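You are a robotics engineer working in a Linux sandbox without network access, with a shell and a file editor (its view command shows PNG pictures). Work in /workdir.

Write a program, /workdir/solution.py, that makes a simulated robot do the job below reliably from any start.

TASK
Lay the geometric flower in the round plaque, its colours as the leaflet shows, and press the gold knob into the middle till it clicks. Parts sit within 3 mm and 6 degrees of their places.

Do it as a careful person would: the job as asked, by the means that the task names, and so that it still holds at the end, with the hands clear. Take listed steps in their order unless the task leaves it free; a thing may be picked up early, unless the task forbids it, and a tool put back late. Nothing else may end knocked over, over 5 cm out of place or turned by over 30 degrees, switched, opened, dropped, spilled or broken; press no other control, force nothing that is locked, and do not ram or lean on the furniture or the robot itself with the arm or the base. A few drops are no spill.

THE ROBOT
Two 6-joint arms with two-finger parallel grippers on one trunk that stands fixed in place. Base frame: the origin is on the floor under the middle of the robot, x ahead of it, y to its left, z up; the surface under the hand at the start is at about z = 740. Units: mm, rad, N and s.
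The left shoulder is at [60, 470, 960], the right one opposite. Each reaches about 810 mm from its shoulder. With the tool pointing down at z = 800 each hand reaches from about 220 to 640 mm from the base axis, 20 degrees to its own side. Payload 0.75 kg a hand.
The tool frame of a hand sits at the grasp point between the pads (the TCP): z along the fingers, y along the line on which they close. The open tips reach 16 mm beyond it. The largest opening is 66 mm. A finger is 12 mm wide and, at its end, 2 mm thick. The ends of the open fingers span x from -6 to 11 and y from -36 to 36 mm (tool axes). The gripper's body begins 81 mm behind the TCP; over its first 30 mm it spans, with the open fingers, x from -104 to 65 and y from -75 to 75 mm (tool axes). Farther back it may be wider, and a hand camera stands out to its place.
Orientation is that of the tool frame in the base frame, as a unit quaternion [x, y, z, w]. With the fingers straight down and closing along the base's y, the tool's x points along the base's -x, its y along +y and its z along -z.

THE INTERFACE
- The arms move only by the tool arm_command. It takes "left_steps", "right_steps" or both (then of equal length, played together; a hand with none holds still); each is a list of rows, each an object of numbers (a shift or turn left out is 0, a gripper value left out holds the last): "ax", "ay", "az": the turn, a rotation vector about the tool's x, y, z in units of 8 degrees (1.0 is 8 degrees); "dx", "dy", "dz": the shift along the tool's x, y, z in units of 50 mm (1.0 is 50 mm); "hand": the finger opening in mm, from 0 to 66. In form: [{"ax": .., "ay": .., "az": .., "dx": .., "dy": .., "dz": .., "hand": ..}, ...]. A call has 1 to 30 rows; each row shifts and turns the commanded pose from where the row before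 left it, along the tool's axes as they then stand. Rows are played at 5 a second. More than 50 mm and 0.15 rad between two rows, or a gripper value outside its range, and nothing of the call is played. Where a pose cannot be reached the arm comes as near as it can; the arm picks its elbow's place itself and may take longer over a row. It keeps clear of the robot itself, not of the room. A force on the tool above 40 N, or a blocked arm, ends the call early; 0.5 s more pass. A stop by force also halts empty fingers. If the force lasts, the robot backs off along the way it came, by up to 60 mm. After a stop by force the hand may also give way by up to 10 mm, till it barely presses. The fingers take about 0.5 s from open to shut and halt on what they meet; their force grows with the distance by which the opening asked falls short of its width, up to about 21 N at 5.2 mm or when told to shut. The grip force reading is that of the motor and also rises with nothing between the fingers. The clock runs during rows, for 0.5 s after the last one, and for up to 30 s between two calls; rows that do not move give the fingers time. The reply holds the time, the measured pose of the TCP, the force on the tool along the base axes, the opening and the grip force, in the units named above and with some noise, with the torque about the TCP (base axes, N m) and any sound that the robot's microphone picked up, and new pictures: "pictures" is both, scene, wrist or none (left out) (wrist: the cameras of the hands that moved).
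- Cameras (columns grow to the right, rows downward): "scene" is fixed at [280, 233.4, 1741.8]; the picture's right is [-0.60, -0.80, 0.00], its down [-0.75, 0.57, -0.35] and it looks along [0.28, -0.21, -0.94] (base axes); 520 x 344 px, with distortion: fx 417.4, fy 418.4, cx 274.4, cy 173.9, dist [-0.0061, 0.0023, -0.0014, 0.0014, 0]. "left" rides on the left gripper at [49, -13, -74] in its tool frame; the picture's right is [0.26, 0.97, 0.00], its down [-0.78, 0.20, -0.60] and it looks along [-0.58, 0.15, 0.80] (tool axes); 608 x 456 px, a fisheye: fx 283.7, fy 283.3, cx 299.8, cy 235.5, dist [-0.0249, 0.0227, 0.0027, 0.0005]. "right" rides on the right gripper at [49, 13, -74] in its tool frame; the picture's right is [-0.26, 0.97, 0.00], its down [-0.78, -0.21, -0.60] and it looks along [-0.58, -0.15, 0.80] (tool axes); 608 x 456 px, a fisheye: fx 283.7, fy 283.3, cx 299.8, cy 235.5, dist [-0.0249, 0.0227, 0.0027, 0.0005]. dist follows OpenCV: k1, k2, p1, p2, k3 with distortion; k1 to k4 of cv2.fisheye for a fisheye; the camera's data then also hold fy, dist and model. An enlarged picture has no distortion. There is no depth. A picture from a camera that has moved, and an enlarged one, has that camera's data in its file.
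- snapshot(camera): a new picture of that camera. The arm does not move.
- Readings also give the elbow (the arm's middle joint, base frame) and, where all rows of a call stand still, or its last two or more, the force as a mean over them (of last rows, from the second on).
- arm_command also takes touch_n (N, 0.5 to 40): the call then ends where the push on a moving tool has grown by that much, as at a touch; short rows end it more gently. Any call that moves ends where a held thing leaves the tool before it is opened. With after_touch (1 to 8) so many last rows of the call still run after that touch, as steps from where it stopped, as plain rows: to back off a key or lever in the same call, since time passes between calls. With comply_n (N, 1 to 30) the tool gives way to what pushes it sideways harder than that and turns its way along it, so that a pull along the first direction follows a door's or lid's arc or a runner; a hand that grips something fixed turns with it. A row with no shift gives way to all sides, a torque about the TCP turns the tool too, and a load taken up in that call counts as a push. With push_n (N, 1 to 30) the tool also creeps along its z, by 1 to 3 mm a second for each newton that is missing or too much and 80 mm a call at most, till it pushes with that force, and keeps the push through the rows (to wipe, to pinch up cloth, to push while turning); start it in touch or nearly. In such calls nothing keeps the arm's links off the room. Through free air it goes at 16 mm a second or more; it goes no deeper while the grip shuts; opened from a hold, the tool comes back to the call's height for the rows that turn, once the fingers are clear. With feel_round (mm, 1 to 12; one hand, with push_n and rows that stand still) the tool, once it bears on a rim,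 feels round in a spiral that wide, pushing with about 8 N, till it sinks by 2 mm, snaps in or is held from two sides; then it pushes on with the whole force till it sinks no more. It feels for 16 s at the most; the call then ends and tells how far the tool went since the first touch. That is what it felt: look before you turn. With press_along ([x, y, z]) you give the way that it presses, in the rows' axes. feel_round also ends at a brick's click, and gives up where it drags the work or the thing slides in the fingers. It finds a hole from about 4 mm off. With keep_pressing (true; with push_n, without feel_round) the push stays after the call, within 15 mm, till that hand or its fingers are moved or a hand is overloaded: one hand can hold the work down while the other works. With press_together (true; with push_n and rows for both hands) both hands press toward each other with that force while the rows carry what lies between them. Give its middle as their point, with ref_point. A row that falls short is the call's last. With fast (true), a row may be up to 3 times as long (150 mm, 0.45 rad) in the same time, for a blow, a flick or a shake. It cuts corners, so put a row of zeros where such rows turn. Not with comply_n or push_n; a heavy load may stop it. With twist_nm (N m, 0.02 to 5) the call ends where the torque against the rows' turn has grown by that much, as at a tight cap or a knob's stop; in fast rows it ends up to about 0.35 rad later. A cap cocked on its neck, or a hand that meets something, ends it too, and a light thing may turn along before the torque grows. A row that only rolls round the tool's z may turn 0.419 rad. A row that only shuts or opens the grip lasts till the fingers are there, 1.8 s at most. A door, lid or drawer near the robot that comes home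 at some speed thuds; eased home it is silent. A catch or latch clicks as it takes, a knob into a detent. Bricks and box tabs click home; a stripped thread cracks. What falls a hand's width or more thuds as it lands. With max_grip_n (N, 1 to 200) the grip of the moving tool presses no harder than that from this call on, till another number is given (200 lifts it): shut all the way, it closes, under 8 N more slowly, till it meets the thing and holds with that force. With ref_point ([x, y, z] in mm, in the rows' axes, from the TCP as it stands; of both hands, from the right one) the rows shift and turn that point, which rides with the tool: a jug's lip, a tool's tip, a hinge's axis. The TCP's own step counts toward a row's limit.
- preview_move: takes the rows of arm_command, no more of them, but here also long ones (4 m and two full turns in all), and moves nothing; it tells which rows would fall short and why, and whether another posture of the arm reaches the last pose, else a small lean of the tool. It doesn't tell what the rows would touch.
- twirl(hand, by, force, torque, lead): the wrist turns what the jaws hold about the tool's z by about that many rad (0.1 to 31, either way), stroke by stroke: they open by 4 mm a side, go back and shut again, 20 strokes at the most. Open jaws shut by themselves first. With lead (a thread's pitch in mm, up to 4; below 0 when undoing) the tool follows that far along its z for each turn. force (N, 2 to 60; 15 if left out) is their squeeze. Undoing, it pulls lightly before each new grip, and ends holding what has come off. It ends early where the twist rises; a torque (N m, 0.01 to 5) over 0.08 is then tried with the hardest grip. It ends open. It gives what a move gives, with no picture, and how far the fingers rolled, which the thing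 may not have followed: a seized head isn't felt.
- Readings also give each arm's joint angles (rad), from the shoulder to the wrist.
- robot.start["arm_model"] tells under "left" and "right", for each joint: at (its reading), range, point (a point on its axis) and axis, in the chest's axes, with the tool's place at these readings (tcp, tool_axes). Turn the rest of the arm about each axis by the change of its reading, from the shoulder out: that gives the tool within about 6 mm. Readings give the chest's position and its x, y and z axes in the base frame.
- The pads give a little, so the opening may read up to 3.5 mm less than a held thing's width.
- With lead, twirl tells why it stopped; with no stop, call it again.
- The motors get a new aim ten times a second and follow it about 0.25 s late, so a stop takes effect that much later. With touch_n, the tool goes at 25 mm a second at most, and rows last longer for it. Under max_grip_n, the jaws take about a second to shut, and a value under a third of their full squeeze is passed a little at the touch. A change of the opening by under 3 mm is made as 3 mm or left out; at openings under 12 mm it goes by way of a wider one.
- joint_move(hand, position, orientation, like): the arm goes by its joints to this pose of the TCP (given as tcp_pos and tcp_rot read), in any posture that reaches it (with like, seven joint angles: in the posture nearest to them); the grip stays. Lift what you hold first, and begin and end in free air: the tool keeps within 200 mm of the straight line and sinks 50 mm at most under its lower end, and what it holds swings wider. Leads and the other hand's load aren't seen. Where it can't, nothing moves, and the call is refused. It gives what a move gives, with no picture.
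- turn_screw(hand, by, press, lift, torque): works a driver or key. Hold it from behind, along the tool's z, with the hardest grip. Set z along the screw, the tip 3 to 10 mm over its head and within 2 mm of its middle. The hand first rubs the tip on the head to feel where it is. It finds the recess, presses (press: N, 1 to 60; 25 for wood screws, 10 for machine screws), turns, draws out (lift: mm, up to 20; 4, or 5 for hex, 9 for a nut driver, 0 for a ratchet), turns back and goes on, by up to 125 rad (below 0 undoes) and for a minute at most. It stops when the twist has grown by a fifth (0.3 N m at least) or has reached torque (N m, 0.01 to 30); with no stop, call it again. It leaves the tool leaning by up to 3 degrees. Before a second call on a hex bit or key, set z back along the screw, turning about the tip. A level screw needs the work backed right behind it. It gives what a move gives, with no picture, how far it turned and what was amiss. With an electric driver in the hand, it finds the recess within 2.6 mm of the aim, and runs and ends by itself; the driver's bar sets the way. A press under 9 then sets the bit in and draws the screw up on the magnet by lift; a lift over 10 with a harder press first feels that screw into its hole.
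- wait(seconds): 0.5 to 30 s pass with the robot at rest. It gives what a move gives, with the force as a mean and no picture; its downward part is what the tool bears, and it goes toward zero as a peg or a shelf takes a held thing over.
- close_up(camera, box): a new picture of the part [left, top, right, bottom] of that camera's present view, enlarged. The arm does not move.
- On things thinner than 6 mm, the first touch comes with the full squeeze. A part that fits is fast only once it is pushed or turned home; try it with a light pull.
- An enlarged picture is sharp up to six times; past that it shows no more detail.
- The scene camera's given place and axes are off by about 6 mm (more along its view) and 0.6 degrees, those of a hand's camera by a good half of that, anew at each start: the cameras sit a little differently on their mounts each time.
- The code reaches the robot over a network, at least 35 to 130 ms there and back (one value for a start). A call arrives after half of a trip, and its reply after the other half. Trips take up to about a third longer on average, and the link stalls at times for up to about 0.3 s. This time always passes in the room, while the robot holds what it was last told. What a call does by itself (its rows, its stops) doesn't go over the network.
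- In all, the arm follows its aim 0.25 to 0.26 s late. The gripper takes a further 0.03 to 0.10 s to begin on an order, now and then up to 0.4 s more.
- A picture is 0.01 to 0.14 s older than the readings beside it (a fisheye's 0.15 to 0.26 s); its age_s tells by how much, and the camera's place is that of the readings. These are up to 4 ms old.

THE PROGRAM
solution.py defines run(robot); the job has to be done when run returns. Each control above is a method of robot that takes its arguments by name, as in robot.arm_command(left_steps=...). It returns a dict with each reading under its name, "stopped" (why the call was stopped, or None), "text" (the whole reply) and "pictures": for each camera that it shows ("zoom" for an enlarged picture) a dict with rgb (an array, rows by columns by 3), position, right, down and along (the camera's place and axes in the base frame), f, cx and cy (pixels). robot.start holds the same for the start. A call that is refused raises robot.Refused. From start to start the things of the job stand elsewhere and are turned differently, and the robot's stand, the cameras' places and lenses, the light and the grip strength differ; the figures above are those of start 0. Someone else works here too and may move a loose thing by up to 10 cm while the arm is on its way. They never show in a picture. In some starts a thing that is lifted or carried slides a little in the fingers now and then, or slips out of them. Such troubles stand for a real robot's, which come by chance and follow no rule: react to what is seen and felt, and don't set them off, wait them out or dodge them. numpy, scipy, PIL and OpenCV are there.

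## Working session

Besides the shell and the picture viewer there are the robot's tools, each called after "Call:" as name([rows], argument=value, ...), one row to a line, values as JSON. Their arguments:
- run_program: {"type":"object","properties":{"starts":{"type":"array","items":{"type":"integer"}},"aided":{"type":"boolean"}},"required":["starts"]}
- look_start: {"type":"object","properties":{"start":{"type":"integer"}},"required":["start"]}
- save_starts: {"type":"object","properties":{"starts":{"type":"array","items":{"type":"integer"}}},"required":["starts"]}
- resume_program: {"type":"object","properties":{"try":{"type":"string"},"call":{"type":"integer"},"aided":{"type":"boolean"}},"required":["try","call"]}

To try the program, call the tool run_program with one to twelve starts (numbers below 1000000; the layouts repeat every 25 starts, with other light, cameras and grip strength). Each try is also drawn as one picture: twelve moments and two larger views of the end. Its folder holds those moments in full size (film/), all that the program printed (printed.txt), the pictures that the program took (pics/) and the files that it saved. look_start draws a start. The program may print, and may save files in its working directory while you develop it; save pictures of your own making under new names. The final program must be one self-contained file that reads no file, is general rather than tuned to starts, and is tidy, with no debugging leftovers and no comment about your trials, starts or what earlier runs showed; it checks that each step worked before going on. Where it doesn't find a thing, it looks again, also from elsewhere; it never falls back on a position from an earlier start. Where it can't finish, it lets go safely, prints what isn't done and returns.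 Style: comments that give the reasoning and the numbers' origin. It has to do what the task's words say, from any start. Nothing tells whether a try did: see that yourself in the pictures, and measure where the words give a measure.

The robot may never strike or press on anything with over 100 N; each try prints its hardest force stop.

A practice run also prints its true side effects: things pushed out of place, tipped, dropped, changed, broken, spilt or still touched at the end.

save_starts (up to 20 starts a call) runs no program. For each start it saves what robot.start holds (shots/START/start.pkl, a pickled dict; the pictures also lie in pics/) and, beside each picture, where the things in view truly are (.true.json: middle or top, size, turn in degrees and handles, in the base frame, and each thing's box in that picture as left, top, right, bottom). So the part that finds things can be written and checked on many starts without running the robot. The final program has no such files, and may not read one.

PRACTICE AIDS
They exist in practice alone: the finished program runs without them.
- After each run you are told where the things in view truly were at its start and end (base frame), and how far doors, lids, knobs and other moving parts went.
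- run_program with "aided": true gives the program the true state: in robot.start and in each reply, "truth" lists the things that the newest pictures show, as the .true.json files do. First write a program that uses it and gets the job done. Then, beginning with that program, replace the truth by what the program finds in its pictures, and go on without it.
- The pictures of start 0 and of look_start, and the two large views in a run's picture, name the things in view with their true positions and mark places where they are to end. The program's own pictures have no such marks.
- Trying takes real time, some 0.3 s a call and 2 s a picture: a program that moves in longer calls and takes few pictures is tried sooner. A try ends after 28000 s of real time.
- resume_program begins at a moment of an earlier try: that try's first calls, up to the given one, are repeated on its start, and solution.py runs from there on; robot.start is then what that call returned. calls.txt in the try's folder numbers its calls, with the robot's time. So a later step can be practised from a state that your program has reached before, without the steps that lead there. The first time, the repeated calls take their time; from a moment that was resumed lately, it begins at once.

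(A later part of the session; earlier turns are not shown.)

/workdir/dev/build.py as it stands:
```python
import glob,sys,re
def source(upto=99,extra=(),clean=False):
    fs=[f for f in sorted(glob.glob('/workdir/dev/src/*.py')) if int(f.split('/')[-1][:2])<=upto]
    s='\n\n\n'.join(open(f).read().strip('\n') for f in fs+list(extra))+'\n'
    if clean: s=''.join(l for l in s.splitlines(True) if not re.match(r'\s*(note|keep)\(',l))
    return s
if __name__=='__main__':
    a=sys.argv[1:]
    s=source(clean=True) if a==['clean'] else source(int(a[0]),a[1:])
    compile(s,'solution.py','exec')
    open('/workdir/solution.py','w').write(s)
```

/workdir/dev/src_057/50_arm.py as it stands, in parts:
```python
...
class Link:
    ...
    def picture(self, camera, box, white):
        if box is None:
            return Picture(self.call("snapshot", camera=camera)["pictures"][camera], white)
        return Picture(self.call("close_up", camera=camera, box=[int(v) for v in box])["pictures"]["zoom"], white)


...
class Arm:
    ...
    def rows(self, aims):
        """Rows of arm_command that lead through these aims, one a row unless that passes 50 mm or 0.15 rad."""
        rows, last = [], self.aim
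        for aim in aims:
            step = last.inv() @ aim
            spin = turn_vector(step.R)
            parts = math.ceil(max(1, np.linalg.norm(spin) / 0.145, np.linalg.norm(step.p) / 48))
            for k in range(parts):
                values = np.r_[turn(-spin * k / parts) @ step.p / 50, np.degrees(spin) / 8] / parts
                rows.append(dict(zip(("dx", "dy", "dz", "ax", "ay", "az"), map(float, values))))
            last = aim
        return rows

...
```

Call:
run_program(starts=[142,143,144,145,146,147,148,149,150,151,152,158])

```text
start 142: the program ran to its end; ended at 919 s after 600 calls; force stops 0; side effects: none; picture: runs/059_start142/film.png
truly, at the start (base frame, mm): round plaque middle [554.0, 42.0, 751.0], turned -84.0 degrees; yellow petal middle [478.0, 369.0, 754.0], turned 7.0 degrees; teal petal middle [484.0, 299.0, 754.0], turned 71.0 degrees; yellow petal middle [647.0, 346.0, 754.0], turned 178.0 degrees; teal petal middle [478.0, 241.0, 754.0], turned 3.0 degrees; yellow petal middle [543.0, 243.0, 754.0], turned -105.0 degrees; teal petal middle [564.0, 305.0, 754.0], turned 4.0 degrees; blue petal middle [476.0, -141.0, 754.0], turned -86.0 degrees; green petal middle [671.0, -176.0, 752.0], turned 109.0 degrees; blue petal middle [589.0, -151.0, 754.0], turned -8.0 degrees; green petal middle [505.0, -309.0, 754.0], turned 103.0 degrees; blue petal middle [613.0, -261.0, 754.0], turned 171.0 degrees; green petal middle [487.0, -207.0, 754.0], turned 171.0 degrees; gold knob middle [572.0, 352.0, 756.0], turned 158.0 degrees; slim petal board middle [548.0, 305.0, 743.0], turned -90.0 degrees; wide petal board middle [548.0, -215.0, 743.0], turned -90.0 degrees
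truly, at the end (base frame, mm): round plaque middle [542.0, 41.0, 751.0], turned -80.0 degrees; yellow petal middle [550.0, -10.0, 765.0], turned -81.0 degrees; teal petal middle [589.0, 23.0, 765.0], turned -22.0 degrees; yellow petal middle [492.0, 59.0, 765.0], turned 159.0 degrees; teal petal middle [501.0, 8.0, 765.0], turned -139.0 degrees; yellow petal middle [581.0, 74.0, 765.0], turned -139.0 degrees; teal petal middle [532.0, 93.0, 765.0], turned -80.0 degrees; blue petal middle [597.0, -25.0, 765.0], turned -50.0 degrees; green petal middle [510.0, -41.0, 765.0], turned -110.0 degrees; blue petal middle [571.0, 124.0, 765.0], turned 70.0 degrees; green petal middle [627.0, 56.0, 765.0], turned 10.0 degrees; blue petal middle [455.0, 27.0, 765.0], turned -170.0 degrees; green petal middle [485.0, 109.0, 765.0], turned 130.0 degrees; gold knob middle [542.0, 41.0, 767.0], turned 80.0 degrees; slim petal board middle [548.0, 305.0, 743.0], turned -90.0 degrees
The flower is laid and the knob has clicked.

start 143: the program ran to its end; ended at 949 s after 594 calls; force stops 0; side effects: none; picture: runs/059_start143/film.png
truly, at the start (base frame, mm): round plaque middle [552.0, 43.0, 751.0], turned -90.0 degrees; yellow petal middle [469.0, 360.0, 754.0], turned 11.0 degrees; teal petal middle [473.0, 296.0, 754.0], turned -1.0 degrees; yellow petal middle [600.0, 383.0, 754.0], turned 92.0 degrees; teal petal middle [477.0, 233.0, 754.0], turned 7.0 degrees; yellow petal middle [620.0, 215.0, 754.0], turned 119.0 degrees; teal petal middle [564.0, 311.0, 754.0], turned 40.0 degrees; blue petal middle [672.0, -154.0, 752.0], turned 93.0 degrees; green petal middle [469.0, -167.0, 754.0], turned 100.0 degrees; blue petal middle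 [541.0, -143.0, 754.0], turned 25.0 degrees; green petal middle [524.0, -286.0, 754.0], turned 42.0 degrees; blue petal middle [650.0, -325.0, 754.0], turned 149.0 degrees; green petal middle [600.0, -257.0, 754.0], turned -167.0 degrees; gold knob middle [548.0, 250.0, 756.0], turned -89.0 degrees; slim petal board middle [543.0, 301.0, 743.0], turned -86.0 degrees
truly, at the end (base frame, mm): round plaque middle [482.0, 30.0, 751.0], turned -90.0 degrees; yellow petal middle [482.0, -22.0, 765.0], turned 90.0 degrees; teal petal middle [526.0, 4.0, 765.0], turned 149.0 degrees; yellow petal middle [526.0, 56.0, 764.0], turned 31.0 degrees; teal petal middle [436.0, 4.0, 765.0], turned -150.0 degrees; yellow petal middle [436.0, 56.0, 765.0], turned -31.0 degrees; teal petal middle [481.0, 82.0, 765.0], turned -90.0 degrees; blue petal middle [394.0, 29.0, 765.0], turned -180.0 degrees; green petal middle [437.0, 106.0, 765.0], turned 120.0 degrees; blue petal middle [525.0, 106.0, 765.0], turned 60.0 degrees; green petal middle [569.0, 30.0, 765.0], turned 0.0 degrees; blue petal middle [526.0, -46.0, 765.0], turned -60.0 degrees; green petal middle [438.0, -46.0, 765.0], turned -120.0 degrees; gold knob middle [482.0, 30.0, 767.0], turned -122.0 degrees; slim petal board middle [543.0, 301.0, 743.0], turned -86.0 degrees
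Looking again: the plaque is not where it was seen
Looking again: stopped in row 5 (right hand): the held thing left the tool; the commanded pose is now the measured one
The flower is laid and the knob has clicked.

start 144: the program ran to its end; ended at 880 s after 554 calls; force stops 0; side effects: none; picture: runs/059_start144/film.png
truly, at the start (base frame, mm): round plaque middle [558.0, -5.0, 751.0], turned -90.0 degrees; yellow petal middle [473.0, 321.0, 754.0], turned 77.0 degrees; teal petal middle [478.0, 242.0, 754.0], turned 3.0 degrees; yellow petal middle [593.0, 325.0, 754.0], turned -35.0 degrees; teal petal middle [487.0, 179.0, 754.0], turned 11.0 degrees; yellow petal middle [551.0, 251.0, 754.0], turned -140.0 degrees; teal petal middle [648.0, 250.0, 754.0], turned -61.0 degrees; blue petal middle [485.0, -178.0, 754.0], turned 129.0 degrees; green petal middle [472.0, -279.0, 754.0], turned -126.0 degrees; blue petal middle [670.0, -256.0, 752.0], turned 104.0 degrees; green petal middle [473.0, -368.0, 754.0], turned 68.0 degrees; blue petal middle [589.0, -329.0, 754.0], turned 180.0 degrees; green petal middle [595.0, -225.0, 754.0], turned -51.0 degrees; gold knob middle [615.0, 150.0, 754.0], turned 20.0 degrees; slim petal board middle [548.0, 252.0, 743.0], turned -82.0 degrees; wide petal board middle [546.0, -266.0, 743.0], turned -88.0 degrees
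truly, at the end (base frame, mm): round plaque middle [550.0, -3.0, 751.0], turned -89.0 degrees; yellow petal middle [550.0, -55.0, 765.0], turned -89.0 degrees; teal petal middle [595.0, -28.0, 765.0], turned -31.0 degrees; yellow petal middle [504.0, 23.0, 765.0], turned 150.0 degrees; teal petal middle [505.0, -29.0, 765.0], turned -149.0 degrees; yellow petal middle [594.0, 24.0, 765.0], turned -148.0 degrees; teal petal middle [549.0, 49.0, 765.0], turned 91.0 degrees; blue petal middle [594.0, -78.0, 765.0], turned -59.0 degrees; green petal middle [505.0, 73.0, 764.0], turned 121.0 degrees; blue petal middle [593.0, 74.0, 765.0], turned 61.0 degrees; green petal middle [637.0, -2.0, 764.0], turned 1.0 degrees; blue petal middle [462.0, -4.0, 765.0], turned -180.0 degrees; green petal middle [506.0, -79.0, 765.0], turned -119.0 degrees; gold knob middle [550.0, -3.0, 767.0], turned 30.0 degrees; wide petal board middle [546.0, -266.0, 743.0], turned -89.0 degrees
The flower is laid and the knob has clicked.

start 145: the program ran to its end; ended at 871 s after 556 calls; force stops 0; side effects: none; picture: runs/059_start145/film.png
truly, at the start (base frame, mm): round plaque middle [558.0, -5.0, 751.0], turned -90.0 degrees; yellow petal middle [462.0, 350.0, 754.0], turned 80.0 degrees; teal petal middle [478.0, 255.0, 754.0], turned -5.0 degrees; yellow petal middle [557.0, 360.0, 754.0], turned -101.0 degrees; teal petal middle [478.0, 191.0, 754.0], turned 3.0 degrees; yellow petal middle [633.0, 331.0, 754.0], turned 94.0 degrees; teal petal middle [548.0, 215.0, 754.0], turned -52.0 degrees; blue petal middle [549.0, -183.0, 754.0], turned 97.0 degrees; green petal middle [434.0, -346.0, 754.0], turned -77.0 degrees; blue petal middle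 [668.0, -319.0, 754.0], turned -29.0 degrees; green petal middle [524.0, -267.0, 754.0], turned 96.0 degrees; blue petal middle [556.0, -346.0, 754.0], turned -102.0 degrees; green petal middle [670.0, -194.0, 752.0], turned 121.0 degrees; gold knob middle [619.0, 158.0, 756.0], turned -74.0 degrees; slim petal board middle [548.0, 255.0, 743.0], turned -90.0 degrees; wide petal board middle [548.0, -265.0, 743.0], turned -90.0 degrees
truly, at the end (base frame, mm): round plaque middle [546.0, -6.0, 751.0], turned -92.0 degrees; yellow petal middle [544.0, -57.0, 765.0], turned 88.0 degrees; teal petal middle [589.0, -33.0, 765.0], turned -33.0 degrees; yellow petal middle [591.0, 19.0, 765.0], turned -150.0 degrees; teal petal middle [500.0, -30.0, 765.0], turned -152.0 degrees; yellow petal middle [501.0, 22.0, 765.0], turned -32.0 degrees; teal petal middle [547.0, 47.0, 765.0], turned 88.0 degrees; blue petal middle [587.0, -83.0, 765.0], turned -62.0 degrees; green petal middle [633.0, -8.0, 765.0], turned -2.0 degrees; blue petal middle [459.0, -3.0, 765.0], turned 178.0 degrees; green petal middle [504.0, 71.0, 765.0], turned 118.0 degrees; blue petal middle [591.0, 69.0, 765.0], turned 58.0 degrees; green petal middle [499.0, -80.0, 765.0], turned -122.0 degrees; gold knob middle [546.0, -6.0, 767.0], turned -85.0 degrees; wide petal board middle [548.0, -265.0, 743.0], turned -90.0 degrees
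The flower is laid and the knob has clicked.

start 146: the program ran to its end; ended at 952 s after 599 calls; force stops 0; side effects: none; picture: runs/059_start146/film.png
truly, at the start (base frame, mm): round plaque middle [586.0, -50.0, 751.0], turned -89.0 degrees; yellow petal middle [481.0, 268.0, 754.0], turned 7.0 degrees; teal petal middle [481.0, 204.0, 754.0], turned -5.0 degrees; yellow petal middle [551.0, 303.0, 754.0], turned 175.0 degrees; teal petal middle [481.0, 140.0, 754.0], turned 3.0 degrees; yellow petal middle [674.0, 234.0, 752.0], turned -87.0 degrees; teal petal middle [562.0, 189.0, 754.0], turned -17.0 degrees; blue petal middle [511.0, -234.0, 754.0], turned -84.0 degrees; green petal middle [669.0, -295.0, 753.0], turned -58.0 degrees; blue petal middle [589.0, -251.0, 754.0], turned -8.0 degrees; green petal middle [503.0, -379.0, 754.0], turned 3.0 degrees; blue petal middle [645.0, -376.0, 754.0], turned 119.0 degrees; green petal middle [502.0, -316.0, 754.0], turned -175.0 degrees; gold knob middle [650.0, 112.0, 756.0], turned 128.0 degrees; slim petal board middle [551.0, 204.0, 743.0], turned -90.0 degrees; wide petal board middle [548.0, -315.0, 743.0], turned -90.0 degrees
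truly, at the end (base frame, mm): round plaque middle [566.0, -48.0, 751.0], turned -92.0 degrees; yellow petal middle [564.0, -100.0, 765.0], turned -92.0 degrees; teal petal middle [609.0, -75.0, 765.0], turned -33.0 degrees; yellow petal middle [611.0, -23.0, 765.0], turned -150.0 degrees; teal petal middle [519.0, -72.0, 765.0], turned -151.0 degrees; yellow petal middle [521.0, -20.0, 765.0], turned -32.0 degrees; teal petal middle [567.0, 4.0, 765.0], turned -92.0 degrees; blue petal middle [611.0, 26.0, 765.0], turned 58.0 degrees; green petal middle [519.0, -122.0, 765.0], turned -122.0 degrees; blue petal middle [607.0, -124.0, 765.0], turned -62.0 degrees; green petal middle [524.0, 29.0, 765.0], turned 118.0 degrees; blue petal middle [479.0, -46.0, 765.0], turned 178.0 degrees; green petal middle [652.0, -50.0, 765.0], turned -2.0 degrees; gold knob middle [566.0, -48.0, 767.0], turned 137.0 degrees
Looking again: a blue petal is not where it was seen
The flower is laid and the knob has clicked.

start 147: the program ran to its end; ended at 862 s after 559 calls; force stops 0; side effects: none; picture: runs/059_start147/film.png
truly, at the start (base frame, mm): round plaque middle [574.0, 52.0, 751.0], turned 90.0 degrees; yellow petal middle [474.0, 371.0, 754.0], turned 10.0 degrees; teal petal middle [478.0, 307.0, 754.0], turned -2.0 degrees; yellow petal middle [650.0, 402.0, 754.0], turned 57.0 degrees; teal petal middle [482.0, 244.0, 754.0], turned 6.0 degrees; yellow petal middle [537.0, 347.0, 754.0], turned -75.0 degrees; teal petal middle [640.0, 332.0, 754.0], turned 154.0 degrees; blue petal middle [506.0, -128.0, 754.0], turned 86.0 degrees; green petal middle [503.0, -215.0, 754.0], turned 175.0 degrees; blue petal middle [630.0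, -134.0, 754.0], turned 15.0 degrees; green petal middle [490.0, -327.0, 752.0], turned 143.0 degrees; blue petal middle [564.0, -288.0, 754.0], turned -80.0 degrees; green petal middle [640.0, -276.0, 754.0], turned -18.0 degrees; gold knob middle [636.0, 252.0, 756.0], turned -156.0 degrees; slim petal board middle [548.0, 312.0, 743.0], turned -87.0 degrees; wide petal board middle [548.0, -215.0, 743.0], turned -90.0 degrees
truly, at the end (base frame, mm): round plaque middle [556.0, 49.0, 751.0], turned 91.0 degrees; yellow petal middle [556.0, -3.0, 765.0], turned -89.0 degrees; teal petal middle [600.0, 24.0, 765.0], turned 150.0 degrees; yellow petal middle [509.0, 74.0, 765.0], turned 150.0 degrees; teal petal middle [510.0, 22.0, 765.0], turned -148.0 degrees; yellow petal middle [599.0, 76.0, 765.0], turned -149.0 degrees; teal petal middle [554.0, 101.0, 765.0], turned 91.0 degrees; blue petal middle [469.0, 47.0, 765.0], turned -179.0 degrees; green petal middle [510.0, 124.0, 765.0], turned 121.0 degrees; blue petal middle [598.0, 125.0, 765.0], turned 61.0 degrees; green petal middle [642.0, 51.0, 765.0], turned 1.0 degrees; blue petal middle [601.0, -25.0, 765.0], turned -59.0 degrees; green petal middle [513.0, -28.0, 765.0], turned -119.0 degrees; gold knob middle [556.0, 49.0, 767.0], turned 177.0 degrees
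The flower is laid and the knob has clicked.

start 148: the program ran to its end; ended at 1065 s after 702 calls; force stops 0; side effects: none; picture: runs/059_start148/film.png
truly, at the start (base frame, mm): round plaque middle [558.0, 45.0, 751.0], turned -90.0 degrees; yellow petal middle [381.0, 402.0, 748.0], turned 166.0 degrees; teal petal middle [478.0, 305.0, 754.0], turned -5.0 degrees; yellow petal middle [621.0, 359.0, 754.0], turned -7.0 degrees; teal petal middle [478.0, 241.0, 754.0], turned 3.0 degrees; yellow petal middle [511.0, 411.0, 753.0], turned 161.0 degrees; teal petal middle [578.0, 300.0, 754.0], turned 177.0 degrees; blue petal middle [498.0, -126.0, 754.0], turned 155.0 degrees; green petal middle [499.0, -213.0, 754.0], turned 177.0 degrees; blue petal middle [631.0, -157.0, 754.0], turned 0.0 degrees; green petal middle [502.0, -277.0, 754.0], turned 5.0 degrees; blue petal middle [674.0, -307.0, 752.0], turned 136.0 degrees; green petal middle [615.0, -218.0, 754.0], turned 173.0 degrees; gold knob middle [563.0, 198.0, 755.0], turned -171.0 degrees; wide petal board middle [544.0, -211.0, 743.0], turned -88.0 degrees; slim petal board middle [548.0, 305.0, 743.0], turned -90.0 degrees
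truly, at the end (base frame, mm): round plaque middle [543.0, 45.0, 751.0], turned -88.0 degrees; yellow petal middle [545.0, -7.0, 765.0], turned 92.0 degrees; teal petal middle [588.0, 21.0, 765.0], turned -29.0 degrees; yellow petal middle [586.0, 73.0, 765.0], turned 34.0 degrees; teal petal middle [499.0, 17.0, 765.0], turned -147.0 degrees; yellow petal middle [497.0, 69.0, 764.0], turned 152.0 degrees; teal petal middle [541.0, 97.0, 765.0], turned 92.0 degrees; blue petal middle [590.0, -29.0, 765.0], turned -58.0 degrees; green petal middle [502.0, -32.0, 765.0], turned -118.0 degrees; blue petal middle [584.0, 123.0, 765.0], turned 62.0 degrees; green petal middle [630.0, 49.0, 765.0], turned 2.0 degrees; blue petal middle [456.0, 41.0, 765.0], turned -177.0 degrees; green petal middle [496.0, 119.0, 765.0], turned 122.0 degrees; gold knob middle [543.0, 45.0, 767.0], turned 169.0 degrees; slim petal board middle [536.0, 288.0, 743.0], turned -93.0 degrees
Looking again: a yellow petal is not where it was seen
Looking again: a yellow petal did not come between the fingers
The flower is laid and the knob has clicked.

start 149: the program ran to its end; ended at 928 s after 601 calls; force stops 0; side effects: none; picture: runs/059_start149/film.png
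truly, at the start (base frame, mm): round plaque middle [521.0, 0.0, 751.0], turned -88.0 degrees; yellow petal middle [472.0, 329.0, 754.0], turned 141.0 degrees; teal petal middle [478.0, 255.0, 754.0], turned -5.0 degrees; yellow petal middle [575.0, 344.0, 754.0], turned 87.0 degrees; teal petal middle [478.0, 191.0, 754.0], turned 3.0 degrees; yellow petal middle [657.0, 205.0, 754.0], turned 158.0 degrees; teal petal middle [564.0, 255.0, 754.0], turned 4.0 degrees; blue petal middle [567.0, -343.0, 754.0], turned -95.0 degrees; green petal middle [640.0, -201.0, 754.0], turned -98.0 degrees; blue petal middle [460.0, -211.0, 754.0], turned 84.0 degrees; green petal middle [490.0, -278.0, 754.0], turned -14.0 degrees; blue petal middle [654.0, -342.0, 753.0], turned -67.0 degrees; green petal middle [574.0, -261.0, 754.0], turned 2.0 degrees; gold knob middle [670.0, 255.0, 755.0], turned 94.0 degrees; wide petal board middle [533.0, -260.0, 743.0], turned -92.0 degrees; slim petal board middle [548.0, 255.0, 743.0], turned -90.0 degrees
truly, at the end (base frame, mm): round plaque middle [506.0, -1.0, 751.0], turned -87.0 degrees; yellow petal middle [508.0, -52.0, 765.0], turned -88.0 degrees; teal petal middle [551.0, -24.0, 765.0], turned -28.0 degrees; yellow petal middle [549.0, 27.0, 765.0], turned 34.0 degrees; teal petal middle [462.0, -28.0, 765.0], turned -147.0 degrees; yellow petal middle [459.0, 23.0, 765.0], turned 151.0 degrees; teal petal middle [503.0, 51.0, 765.0], turned -87.0 degrees; blue petal middle [419.0, -5.0, 765.0], turned -177.0 degrees; green petal middle [465.0, -79.0, 765.0], turned -117.0 degrees; blue petal middle [553.0, -73.0, 765.0], turned -57.0 degrees; green petal middle [593.0, 4.0, 765.0], turned 3.0 degrees; blue petal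 middle [546.0, 77.0, 765.0], turned 63.0 degrees; green petal middle [458.0, 73.0, 765.0], turned 123.0 degrees; gold knob middle [506.0, -1.0, 767.0], turned 35.0 degrees; wide petal board middle [533.0, -260.0, 743.0], turned -92.0 degrees
Looking again: a blue petal is not where it was seen
Looking again: a blue petal is not where it was seen
The flower is laid and the knob has clicked.

start 150: the program ran to its end; ended at 892 s after 572 calls; force stops 0; side effects: none; picture: runs/059_start150/film.png
truly, at the start (base frame, mm): round plaque middle [558.0, -5.0, 751.0], turned -90.0 degrees; yellow petal middle [479.0, 334.0, 754.0], turned 2.0 degrees; teal petal middle [474.0, 270.0, 754.0], turned -10.0 degrees; yellow petal middle [625.0, 314.0, 754.0], turned -158.0 degrees; teal petal middle [468.0, 206.0, 754.0], turned -2.0 degrees; yellow petal middle [653.0, 242.0, 754.0], turned 95.0 degrees; teal petal middle [641.0, 158.0, 754.0], turned -172.0 degrees; blue petal middle [475.0, -181.0, 754.0], turned -151.0 degrees; green petal middle [520.0, -277.0, 754.0], turned -88.0 degrees; blue petal middle [589.0, -201.0, 754.0], turned -8.0 degrees; green petal middle [493.0, -360.0, 754.0], turned -129.0 degrees; blue petal middle [621.0, -378.0, 752.0], turned 101.0 degrees; green petal middle [663.0, -243.0, 754.0], turned -127.0 degrees; gold knob middle [579.0, 258.0, 756.0], turned 131.0 degrees; wide petal board middle [548.0, -265.0, 743.0], turned -90.0 degrees
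truly, at the end (base frame, mm): round plaque middle [545.0, -4.0, 751.0], turned -89.0 degrees; yellow petal middle [545.0, -55.0, 765.0], turned -89.0 degrees; teal petal middle [589.0, -29.0, 765.0], turned 150.0 degrees; yellow petal middle [588.0, 23.0, 765.0], turned 33.0 degrees; teal petal middle [500.0, -30.0, 765.0], turned -149.0 degrees; yellow petal middle [498.0, 22.0, 765.0], turned -29.0 degrees; teal petal middle [543.0, 49.0, 765.0], turned 91.0 degrees; blue petal middle [590.0, -78.0, 765.0], turned -59.0 degrees; green petal middle [498.0, 71.0, 765.0], turned 121.0 degrees; blue petal middle [586.0, 74.0, 765.0], turned 61.0 degrees; green petal middle [631.0, -2.0, 765.0], turned 1.0 degrees; blue petal middle [458.0, -6.0, 765.0], turned -179.0 degrees; green petal middle [502.0, -80.0, 765.0], turned -119.0 degrees; gold knob middle [545.0, -4.0, 767.0], turned 99.0 degrees; slim petal board middle [543.0, 264.0, 743.0], turned -95.0 degrees; wide petal board middle [548.0, -265.0, 743.0], turned -90.0 degrees
The flower is laid and the knob has clicked.

start 151: the program ran to its end; ended at 998 s after 623 calls; force stops 0; side effects: none; picture: runs/059_start151/film.png
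truly, at the start (base frame, mm): round plaque middle [508.0, -46.0, 751.0], turned -89.0 degrees; yellow petal middle [475.0, 295.0, 754.0], turned -152.0 degrees; teal petal middle [478.0, 205.0, 754.0], turned -5.0 degrees; yellow petal middle [638.0, 180.0, 754.0], turned -151.0 degrees; teal petal middle [478.0, 141.0, 754.0], turned 3.0 degrees; yellow petal middle [549.0, 199.0, 754.0], turned -42.0 degrees; teal petal middle [563.0, 284.0, 754.0], turned 147.0 degrees; blue petal middle [469.0, -250.0, 754.0], turned 26.0 degrees; green petal middle [441.0, -377.0, 753.0], turned 85.0 degrees; blue petal middle [594.0, -240.0, 754.0], turned -5.0 degrees; green petal middle [541.0, -398.0, 754.0], turned 44.0 degrees; blue petal middle [587.0, -307.0, 754.0], turned -108.0 degrees; green petal middle [674.0, -338.0, 754.0], turned -133.0 degrees; gold knob middle [639.0, 257.0, 756.0], turned -69.0 degrees; slim petal board middle [548.0, 205.0, 743.0], turned -90.0 degrees; wide petal board middle [557.0, -306.0, 743.0], turned -87.0 degrees
truly, at the end (base frame, mm): round plaque middle [502.0, -45.0, 751.0], turned -94.0 degrees; yellow petal middle [498.0, -96.0, 765.0], turned 85.0 degrees; teal petal middle [544.0, -73.0, 765.0], turned 145.0 degrees; yellow petal middle [458.0, -15.0, 765.0], turned 146.0 degrees; teal petal middle [454.0, -67.0, 765.0], turned -154.0 degrees; yellow petal middle [547.0, -22.0, 765.0], turned 28.0 degrees; teal petal middle [505.0, 7.0, 765.0], turned 86.0 degrees; blue petal middle [550.0, 28.0, 765.0], turned 56.0 degrees; green petal middle [452.0, -117.0, 765.0], turned -124.0 degrees; blue petal middle [414.0, -38.0, 765.0], turned 176.0 degrees; green petal middle [588.0, -50.0, 765.0], turned -4.0 degrees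; blue petal middle [540.0, -122.0, 765.0], turned -64.0 degrees; green petal middle [462.0, 34.0, 765.0], turned 116.0 degrees; gold knob middle [502.0, -45.0, 767.0], turned -102.0 degrees; wide petal board middle [557.0, -306.0, 743.0], turned -87.0 degrees
Looking again: a hand fell short of its way
The flower is laid and the knob has clicked.

start 152: the program ran to its end; ended at 876 s after 559 calls; force stops 0; side effects: none; picture: runs/059_start152/film.png
truly, at the start (base frame, mm): round plaque middle [523.0, 111.0, 751.0], turned -92.0 degrees; yellow petal middle [469.0, 438.0, 754.0], turned 9.0 degrees; teal petal middle [471.0, 374.0, 754.0], turned -3.0 degrees; yellow petal middle [647.0, 387.0, 754.0], turned -88.0 degrees; teal petal middle [473.0, 310.0, 754.0], turned 5.0 degrees; yellow petal middle [586.0, 361.0, 754.0], turned 101.0 degrees; teal petal middle [656.0, 463.0, 754.0], turned -35.0 degrees; blue petal middle [620.0, -81.0, 754.0], turned -161.0 degrees; green petal middle [522.0, -92.0, 754.0], turned 89.0 degrees; blue petal middle [425.0, -259.0, 752.0], turned -27.0 degrees; green petal middle [550.0, -240.0, 754.0], turned 170.0 degrees; blue petal middle [676.0, -229.0, 753.0], turned 175.0 degrees; green petal middle [594.0, -173.0, 754.0], turned 5.0 degrees; gold knob middle [648.0, 303.0, 756.0], turned 126.0 degrees; slim petal board middle [541.0, 376.0, 743.0], turned -88.0 degrees; wide petal board middle [553.0, -173.0, 743.0], turned -89.0 degrees
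truly, at the end (base frame, mm): round plaque middle [415.0, 100.0, 751.0], turned -84.0 degrees; yellow petal middle [420.0, 47.0, 765.0], turned -83.0 degrees; teal petal middle [462.0, 78.0, 765.0], turned -24.0 degrees; yellow petal middle [368.0, 121.0, 765.0], turned 156.0 degrees; teal petal middle [373.0, 69.0, 765.0], turned 35.0 degrees; yellow petal middle [457.0, 130.0, 765.0], turned 35.0 degrees; teal petal middle [410.0, 151.0, 765.0], turned 97.0 degrees; blue petal middle [451.0, 179.0, 765.0], turned 66.0 degrees; green petal middle [363.0, 171.0, 765.0], turned 126.0 degrees; blue petal middle [328.0, 90.0, 765.0], turned -174.0 degrees; green petal middle [380.0, 20.0, 765.0], turned -114.0 degrees; blue petal middle [466.0, 28.0, 765.0], turned -54.0 degrees; green petal middle [502.0, 109.0, 765.0], turned 6.0 degrees; gold knob middle [415.0, 100.0, 767.0], turned 128.0 degrees; slim petal board middle [541.0, 376.0, 743.0], turned -88.0 degrees
Looking again: the views of the plaque do not agree
The flower is laid and the knob has clicked.

start 158: the program ran to its end; ended at 576 s after 394 calls; force stops 0; side effects: none; picture: runs/059_start158/film.png
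truly, at the start (base frame, mm): round plaque middle [583.0, -59.0, 751.0], turned 96.0 degrees; yellow petal middle [528.0, 269.0, 754.0], turned 7.0 degrees; teal petal middle [528.0, 205.0, 754.0], turned -5.0 degrees; yellow petal middle [614.0, 269.0, 754.0], turned -8.0 degrees; teal petal middle [528.0, 141.0, 754.0], turned 3.0 degrees; yellow petal middle [682.0, 111.0, 754.0], turned -18.0 degrees; teal petal middle [656.0, 186.0, 754.0], turned 156.0 degrees; blue petal middle [477.0, -415.0, 753.0], turned -118.0 degrees; green petal middle [587.0, -421.0, 753.0], turned -13.0 degrees; blue petal middle [592.0, -239.0, 754.0], turned 99.0 degrees; green petal middle [629.0, -333.0, 754.0], turned 74.0 degrees; blue petal middle [673.0, -426.0, 752.0], turned -178.0 degrees; green petal middle [507.0, -233.0, 754.0], turned 11.0 degrees; gold knob middle [681.0, 290.0, 756.0], turned 43.0 degrees; wide petal board middle [598.0, -315.0, 743.0], turned -90.0 degrees
truly, at the end (base frame, mm): round plaque middle [361.0, 1.0, 751.0], turned 96.0 degrees; yellow petal middle [403.0, 31.0, 765.0], turned 36.0 degrees; teal petal middle [528.0, 205.0, 754.0], turned -5.0 degrees; yellow petal middle [314.0, 23.0, 765.0], turned 155.0 degrees; teal petal middle [528.0, 141.0, 754.0], turned 3.0 degrees; yellow petal middle [682.0, 111.0, 754.0], turned -18.0 degrees; teal petal middle [656.0, 186.0, 754.0], turned 156.0 degrees; blue petal middle [477.0, -415.0, 753.0], turned -118.0 degrees; green petal middle [587.0, -421.0, 753.0], turned -13.0 degrees; blue petal middle [592.0, -239.0, 754.0], turned 99.0 degrees; green petal middle [629.0, -333.0, 754.0], turned 74.0 degrees; blue petal middle [673.0, -426.0, 752.0], turned -178.0 degrees; green petal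 middle [507.0, -233.0, 754.0], turned 11.0 degrees; gold knob middle [681.0, 290.0, 756.0], turned 43.0 degrees; slim petal board middle [598.0, 205.0, 743.0], turned -90.0 degrees; flower leaflet middle [861.0, -14.0, 873.0], turned -84.0 degrees
Looking again: a hand fell short of its way
Looking again: a hand fell short of its way
Looking again: a hand fell short of its way
Looking again: a hand fell short of its way
Looking again: a hand fell short of its way
Looking again: a hand fell short of its way
Looking again: a hand fell short of its way
Looking again: a hand fell short of its way
Looking again: a hand fell short of its way
Looking again: a hand fell short of its way
Giving up: a hand fell short of its way
Looking again: a hand fell short of its way
Looking again: a hand fell short of its way
Looking again: a hand fell short of its way
Looking again: a hand fell short of its way
Looking again: a hand fell short of its way
The plaque is not back in its place: a hand fell short of its way
The hands may not be clear: a hand fell short of its way
Not laid: yellow petal, teal petal, teal petal, teal petal, blue petal, blue petal, blue petal, green petal, green petal, green petal, gold knob
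The knob has not clicked.
```

View /workdir/runs/059_start158/film.png

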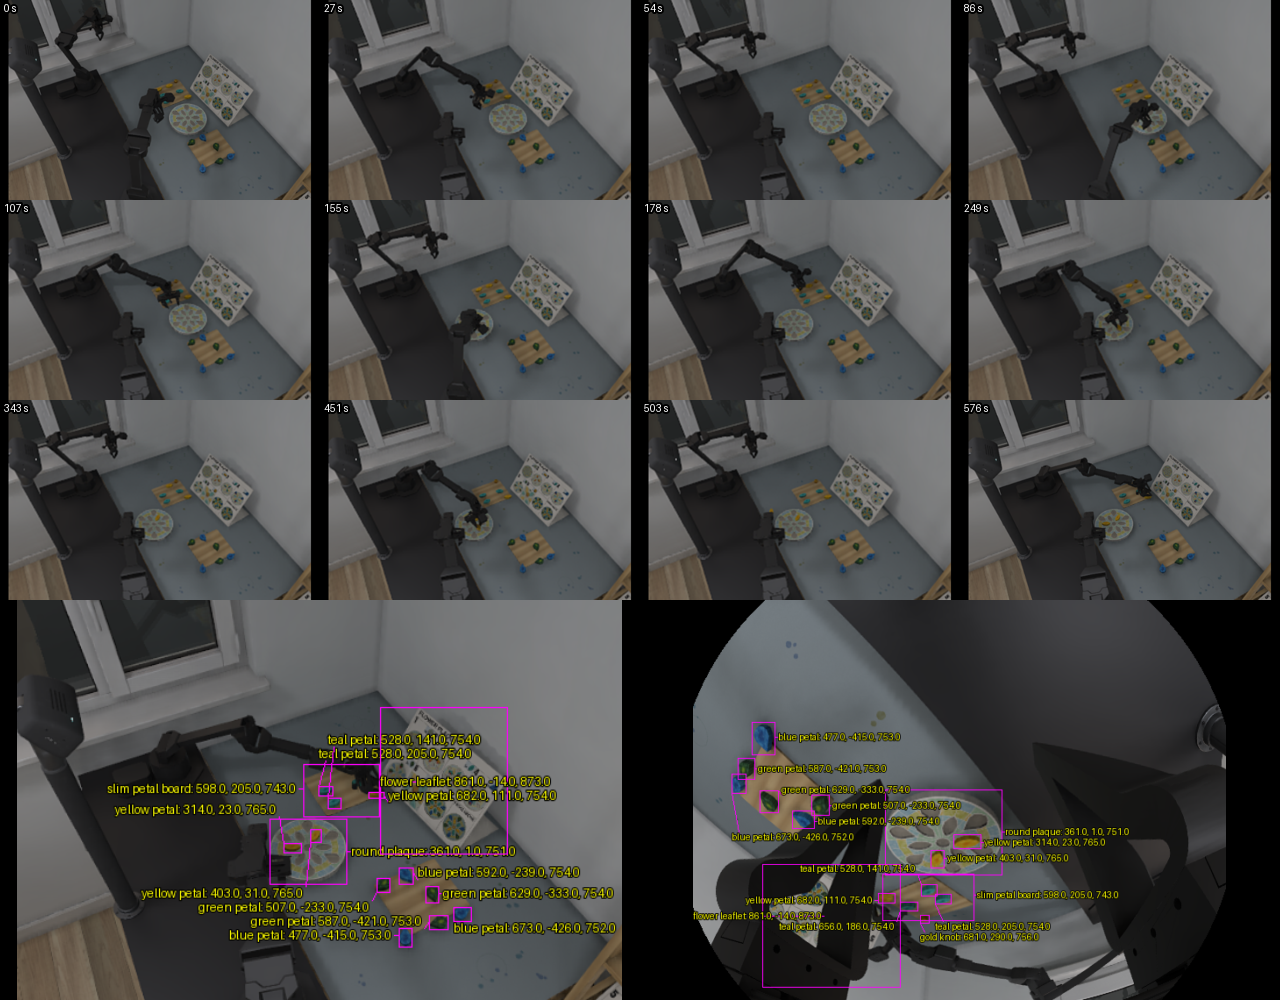

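```bash
cd /workdir; tail -290 runs/059_start158/calls.txt | awk '{printf "%s:%s:%s  ", $1,$2,$4} NR%8==0{print ""}' | sed 's/arm_command/A/g; s/close_up/c/g; s/snapshot/s/g'; echo; cat dev/dbg.py
```

```text
105:166.3:s  106:169.3:A  107:171.1:A  108:171.2:s  109:172.8:A  110:174.6:A  111:177.3:A  112:178.2:A  
113:180.4:A  114:184.6:A  115:184.7:c  116:184.8:s  117:186.4:A  118:187.8:A  119:189.2:A  120:190.6:A  
121:191.9:A  122:192.0:c  123:192.2:s  124:193.6:A  125:195.0:A  126:196.3:A  127:197.7:A  128:199.1:A  
129:199.2:c  130:199.3:s  131:200.7:A  132:202.3:A  133:203.9:A  134:205.4:A  135:208.4:A  136:210.9:A  
137:212.6:A  138:214.0:A  139:215.0:A  140:217.2:A  141:219.2:A  142:219.2:s  143:221.5:A  144:223.3:A  
145:223.4:s  146:225.1:A  147:226.8:A  148:229.5:A  149:230.5:A  150:232.7:A  151:235.6:A  152:235.7:c  
153:235.8:s  154:237.3:A  155:238.9:A  156:240.4:A  157:242.0:A  158:243.6:A  159:243.7:c  160:243.8:s  
161:245.4:A  162:247.0:A  163:248.6:A  164:249.9:A  165:251.5:A  166:253.1:A  167:253.1:c  168:253.2:s  
169:254.7:A  170:256.1:A  171:257.4:A  172:258.8:A  173:260.4:A  174:260.4:c  175:260.6:s  176:262.2:A  
177:263.8:A  178:265.3:A  179:266.9:A  180:268.2:A  181:269.6:A  182:269.7:c  183:269.8:s  184:271.5:A  
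185:271.5:c  186:271.6:s  187:273.1:A  188:274.5:A  189:275.8:A  190:277.2:A  191:278.8:A  192:284.8:A  
193:287.0:A  194:288.8:A  195:290.1:A  196:291.1:A  197:293.3:A  198:297.1:A  199:299.4:A  200:303.4:A  
201:303.5:s  202:305.4:A  203:307.2:A  204:307.2:s  205:308.7:A  206:310.5:A  207:311.9:A  208:314.7:A  
209:315.6:A  210:317.8:A  211:320.4:A  212:320.5:c  213:320.6:s  214:322.3:A  215:323.8:A  216:323.9:c  
217:324.0:s  218:325.7:A  219:327.4:A  220:329.2:A  221:330.8:A  222:332.2:A  223:333.8:A  224:335.5:A  
225:339.7:A  226:339.8:s  227:343.1:A  228:345.2:A  229:348.0:A  230:348.1:s  231:350.0:A  232:351.6:A  
233:351.7:s  234:353.8:A  235:356.2:A  236:357.6:A  237:358.9:A  238:360.3:A  239:363.0:A  240:364.0:A  
241:366.2:A  242:367.6:A  243:371.2:A  244:371.2:c  245:371.4:s  246:373.0:A  247:374.6:A  248:375.9:A  
249:377.5:A  250:377.6:c  251:377.7:s  252:379.2:A  253:380.6:A  254:381.9:A  255:383.3:A  256:384.9:A  
257:386.3:A  258:386.3:c  259:386.5:s  260:387.9:A  261:389.5:A  262:389.5:c  263:389.7:s  264:391.3:A  
265:392.7:A  266:394.1:A  267:395.4:A  268:397.3:A  269:398.7:A  270:398.7:c  271:398.9:s  272:400.3:A  
273:401.7:A  274:403.1:A  275:404.4:A  276:406.0:A  277:406.1:c  278:406.2:s  279:407.7:A  280:409.1:A  
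281:410.5:A  282:411.8:A  283:413.4:A  284:416.4:A  285:418.8:A  286:420.6:A  287:421.9:A  288:422.9:A  
289:425.1:A  290:427.1:A  291:427.1:s  292:433.3:A  293:435.1:A  294:435.1:s  295:436.8:A  296:438.6:A  
297:441.3:A  298:442.3:A  299:444.4:A  300:451.1:A  301:452.3:A  302:452.4:c  303:452.5:s  304:454.1:A  
305:454.2:c  306:454.3:s  307:455.7:A  308:457.1:A  309:458.6:A  310:460.0:A  311:461.6:A  312:462.9:A  
313:463.0:c  314:463.1:s  315:464.8:A  316:464.8:c  317:465.0:s  318:466.4:A  319:467.8:A  320:469.1:A  
321:470.5:A  322:472.1:A  323:473.4:A  324:473.5:c  325:473.6:s  326:475.1:A  327:476.7:A  328:476.8:c  
329:476.9:s  330:478.4:A  331:479.7:A  332:481.1:A  333:482.5:A  334:484.1:A  335:490.1:A  336:492.4:A  
337:494.2:A  338:495.6:A  339:496.6:A  340:498.8:A  341:502.6:A  342:504.9:A  343:508.9:A  344:509.0:s  
345:510.7:A  346:512.5:A  347:512.5:s  348:514.0:A  349:515.8:A  350:518.5:A  351:519.5:A  352:521.4:A  
353:525.8:A  354:525.9:c  355:526.0:s  356:527.5:A  357:529.0:A  358:529.1:c  359:529.3:s  360:530.7:A  
361:532.1:A  362:533.5:A  363:535.2:A  364:536.8:A  365:538.9:A  366:540.5:A  367:541.9:A  368:543.5:A  
369:545.3:A  370:549.5:A  371:549.6:s  372:552.4:A  373:554.6:A  374:558.0:A  375:558.1:s  376:561.1:A  
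377:562.7:A  378:562.8:s  379:564.0:A  380:564.7:A  381:565.5:A  382:566.3:A  383:567.0:A  384:567.8:A  
385:568.6:A  386:569.6:A  387:570.3:A  388:571.1:A  389:571.9:A  390:572.7:A  391:573.5:A  392:574.3:A  
393:575.1:A  394:575.9:A  
import pickle
LOG = []; NOTES = []; SPY = []
BUDGET = 1400
class Budget(BaseException): pass
def note(*a): NOTES.append(f'{SPY[0].n if SPY else 0} ' + ' '.join(map(str, a)))
class Spy:
    def __init__(s, robot):
        SPY[:] = [s]; s.r = robot; s.start = robot.start; s.Refused = robot.Refused; s.n = 0; s.t = 0; s.truth = robot.start.get('truth')
    def __getattr__(s, name):
        f = getattr(s.r, name)
        def g(**kw):
            if s.n > BUDGET: raise Budget()
            r = f(**kw); s.n += 1; s.t = r.get('time_s', s.t)
            if s.n == 1: note('KEYS', [k for k in r if not k.startswith(('left', 'right'))])
            if r.get('truth'): s.truth = r['truth']
            if r.get('stopped'): print('   STOPPED', s.n, r['stopped'][:70]); note('STOPPED', r['stopped'])
            odd = [l for l in r['text'].split('\n') if not l.startswith(('left_', 'right_', 'time_s', 'chest', 'left joints', 'right joints', 'stopped', 'taken', 'stops so far', 'force stops so far')) and 'it has an f' not in l and l.strip()]
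            if odd and name != 'preview_move': note('TEXT', odd, [k for k in r if not k.startswith(('left', 'right'))])
            return r
        return g
def f1(v): return np.round(np.asarray(v, float), 1).tolist()
def f2(v): return np.round(np.asarray(v, float), 2).tolist()
def eul(P): return np.degrees(Rotation.from_matrix(P.R).as_euler('xyz'))
def plain(v):
    if isinstance(v, Pose): return ('Pose', v.R, v.p)
    if isinstance(v, Picture): return ('Picture', {k: plain(x) for k, x in v.__dict__.items() if k in ('rgb','pose','focal','middle','fisheye','dist','read','tool','white')})
    if isinstance(v, (list, tuple)): return [plain(x) for x in v]
    if isinstance(v, dict): return {k: plain(x) for k, x in v.items()}
    return v
def keep(tag, **kw): LOG.append(dict(tag=tag, n=SPY[0].n if SPY else 0, **plain(kw)))
def dump(): pickle.dump(LOG, open('log.pkl', 'wb')); open('notes.txt', 'w').write('\n'.join(NOTES) + '\n')
_run = run
def run(robot):
    try: _run(Spy(robot))
    finally: print('calls', SPY[0].n, 't', SPY[0].t); dump()
```

```bash
cd /workdir; cat > solution.py <<'E'
def show(tag, r):
    print('==', tag); print('\n'.join(l for l in r['text'].split('\n') if not l.startswith(('right', 'chest'))))
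def run(robot):
    show('start', robot.start)
    m = robot.start.get('arm_model')
    if m: print(m['left']['range'])
    show('zero', robot.arm_command(left_steps=[{'dx': 0.0}] * 3))
    show('up', robot.arm_command(left_steps=[{'dz': -0.2}] * 3))
    show('zero', robot.arm_command(left_steps=[{'dx': 0.0}] * 3))
E
```

```text
(no output)
```

Call:
resume_program(try="059_start158", call=379)

```text
start 158: the program ran to its end; ended at 568 s after 3 calls; force stops 0; side effects: none; picture: runs/060_start158/film.png
truly, at the start (base frame, mm): round plaque middle [583.0, -59.0, 751.0], turned 96.0 degrees; yellow petal middle [528.0, 269.0, 754.0], turned 7.0 degrees; teal petal middle [528.0, 205.0, 754.0], turned -5.0 degrees; yellow petal middle [614.0, 269.0, 754.0], turned -8.0 degrees; teal petal middle [528.0, 141.0, 754.0], turned 3.0 degrees; yellow petal middle [682.0, 111.0, 754.0], turned -18.0 degrees; teal petal middle [656.0, 186.0, 754.0], turned 156.0 degrees; blue petal middle [477.0, -415.0, 753.0], turned -118.0 degrees; green petal middle [587.0, -421.0, 753.0], turned -13.0 degrees; blue petal middle [592.0, -239.0, 754.0], turned 99.0 degrees; green petal middle [629.0, -333.0, 754.0], turned 74.0 degrees; blue petal middle [673.0, -426.0, 752.0], turned -178.0 degrees; green petal middle [507.0, -233.0, 754.0], turned 11.0 degrees; gold knob middle [681.0, 290.0, 756.0], turned 43.0 degrees; wide petal board middle [598.0, -315.0, 743.0], turned -90.0 degrees
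truly, at the end (base frame, mm): round plaque middle [361.0, 1.0, 751.0], turned 96.0 degrees; yellow petal middle [403.0, 31.0, 765.0], turned 36.0 degrees; teal petal middle [528.0, 205.0, 754.0], turned -5.0 degrees; yellow petal middle [314.0, 23.0, 765.0], turned 155.0 degrees; teal petal middle [528.0, 141.0, 754.0], turned 3.0 degrees; yellow petal middle [682.0, 111.0, 754.0], turned -18.0 degrees; teal petal middle [656.0, 186.0, 754.0], turned 156.0 degrees; blue petal middle [477.0, -415.0, 753.0], turned -118.0 degrees; green petal middle [587.0, -421.0, 753.0], turned -13.0 degrees; blue petal middle [592.0, -239.0, 754.0], turned 99.0 degrees; green petal middle [629.0, -333.0, 754.0], turned 74.0 degrees; blue petal middle [673.0, -426.0, 752.0], turned -178.0 degrees; green petal middle [507.0, -233.0, 754.0], turned 11.0 degrees; gold knob middle [681.0, 290.0, 756.0], turned 43.0 degrees; slim petal board middle [598.0, 205.0, 743.0], turned -90.0 degrees; flower leaflet middle [861.0, -14.0, 873.0], turned -84.0 degrees
== start
time_s: 564.0
left_tcp_pos: [695.3, 110.5, 802.5]
left_tcp_rot: [0.124, 0.922, -0.065, 0.362]
left_contact_force: [-7.0, 4.8, 1.3]
left_wrist_torque: [-0.04, -0.02, 0.01]
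left_width: 40.9
left_grip_force: 0.1
left_joint angles: [0.562, 1.225, 0.0, 0.538, -0.281, 0.661, 0.452]
left_elbow: [316.0, 309.0, 1005.9]
left hand out of reach, approached as far as the arm can: row 1 (row 1: joint 2 at its end (1 is at the shoulder); short by 4.0 mm and 0.0 rad)
left joints allow a turn about the tool's z of: [3.491, -2.443]
[[-3.05433, 3.05433], [-1.81514, 1.22173], [0.0, 0.0], [0.03491, 3.10669], [-3.05433, 3.05433], [-1.8326, 2.19911], [-3.05433, 3.05433]]
== zero
time_s: 565.1
left_tcp_pos: [695.3, 110.5, 802.5]
left_tcp_rot: [0.124, 0.922, -0.065, 0.362]
left_contact_force: [-4.7, 3.4, 2.0]
left_mean force: [-5.08, 3.31, 1.31]
left_wrist_torque: [-0.06, -0.01, 0.03]
left_width: 40.9
left_grip_force: 0.1
left_joint angles: [0.562, 1.225, 0.0, 0.538, -0.281, 0.661, 0.452]
left_elbow: [316.1, 308.8, 1005.1]
left joints allow a turn about the tool's z of: [3.491, -2.443]
== up
time_s: 566.3
left_tcp_pos: [675.2, 121.9, 806.9]
left_tcp_rot: [0.124, 0.926, -0.058, 0.352]
left_contact_force: [7.7, -4.8, -2.9]
left_wrist_torque: [0.04, 0.1, 0.07]
left_width: 40.9
left_grip_force: 0.0
left_joint angles: [0.565, 1.079, 0.0, 0.808, -0.333, 0.569, 0.517]
left_elbow: [306.9, 313.0, 1049.0]
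left joints allow a turn about the tool's z of: [3.491, -2.443]
== zero
time_s: 567.5
left_tcp_pos: [674.8, 121.9, 806.7]
left_tcp_rot: [0.125, 0.926, -0.059, 0.352]
left_contact_force: [8.6, -5.2, -2.7]
left_mean force: [8.33, -5.27, -2.72]
left_wrist_torque: [0.03, 0.09, 0.03]
left_width: 40.9
left_grip_force: 0.0
left_joint angles: [0.565, 1.079, 0.0, 0.812, -0.335, 0.569, 0.517]
left_elbow: [306.9, 313.0, 1049.0]
left joints allow a turn about the tool's z of: [3.491, -2.443]
```

```bash
cd /workdir/dev; python3 build.py 99 dbg.py
```

```text
(no output)
```

Call:
run_program(starts=[158])

```text
start 158: the program ran to its end; ended at 1136 s after 730 calls; force stops 0; side effects: none; picture: runs/061_start158/film.png
truly, at the start (base frame, mm): round plaque middle [583.0, -59.0, 751.0], turned 96.0 degrees; yellow petal middle [528.0, 269.0, 754.0], turned 7.0 degrees; teal petal middle [528.0, 205.0, 754.0], turned -5.0 degrees; yellow petal middle [614.0, 269.0, 754.0], turned -8.0 degrees; teal petal middle [528.0, 141.0, 754.0], turned 3.0 degrees; yellow petal middle [682.0, 111.0, 754.0], turned -18.0 degrees; teal petal middle [656.0, 186.0, 754.0], turned 156.0 degrees; blue petal middle [477.0, -415.0, 753.0], turned -118.0 degrees; green petal middle [587.0, -421.0, 753.0], turned -13.0 degrees; blue petal middle [592.0, -239.0, 754.0], turned 99.0 degrees; green petal middle [629.0, -333.0, 754.0], turned 74.0 degrees; blue petal middle [673.0, -426.0, 752.0], turned -178.0 degrees; green petal middle [507.0, -233.0, 754.0], turned 11.0 degrees; gold knob middle [681.0, 290.0, 756.0], turned 43.0 degrees; wide petal board middle [598.0, -315.0, 743.0], turned -90.0 degrees
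truly, at the end (base frame, mm): round plaque middle [567.0, -57.0, 751.0], turned 87.0 degrees; yellow petal middle [563.0, -108.0, 765.0], turned -94.0 degrees; teal petal middle [609.0, -85.0, 765.0], turned -35.0 degrees; yellow petal middle [612.0, -33.0, 765.0], turned 28.0 degrees; teal petal middle [520.0, -80.0, 765.0], turned -153.0 degrees; yellow petal middle [522.0, -28.0, 765.0], turned 146.0 degrees; teal petal middle [569.0, -5.0, 765.0], turned 87.0 degrees; blue petal middle [606.0, -134.0, 765.0], turned -63.0 degrees; green petal middle [527.0, 21.0, 765.0], turned 117.0 degrees; blue petal middle [480.0, -51.0, 765.0], turned 177.0 degrees; green petal middle [518.0, -130.0, 765.0], turned -123.0 degrees; blue petal middle [614.0, 17.0, 765.0], turned 57.0 degrees; green petal middle [653.0, -61.0, 765.0], turned -3.0 degrees; gold knob middle [567.0, -57.0, 767.0], turned -31.0 degrees
Looking again: a hand fell short of its way
The flower is laid and the knob has clicked.
calls 730 t 1135.0
```

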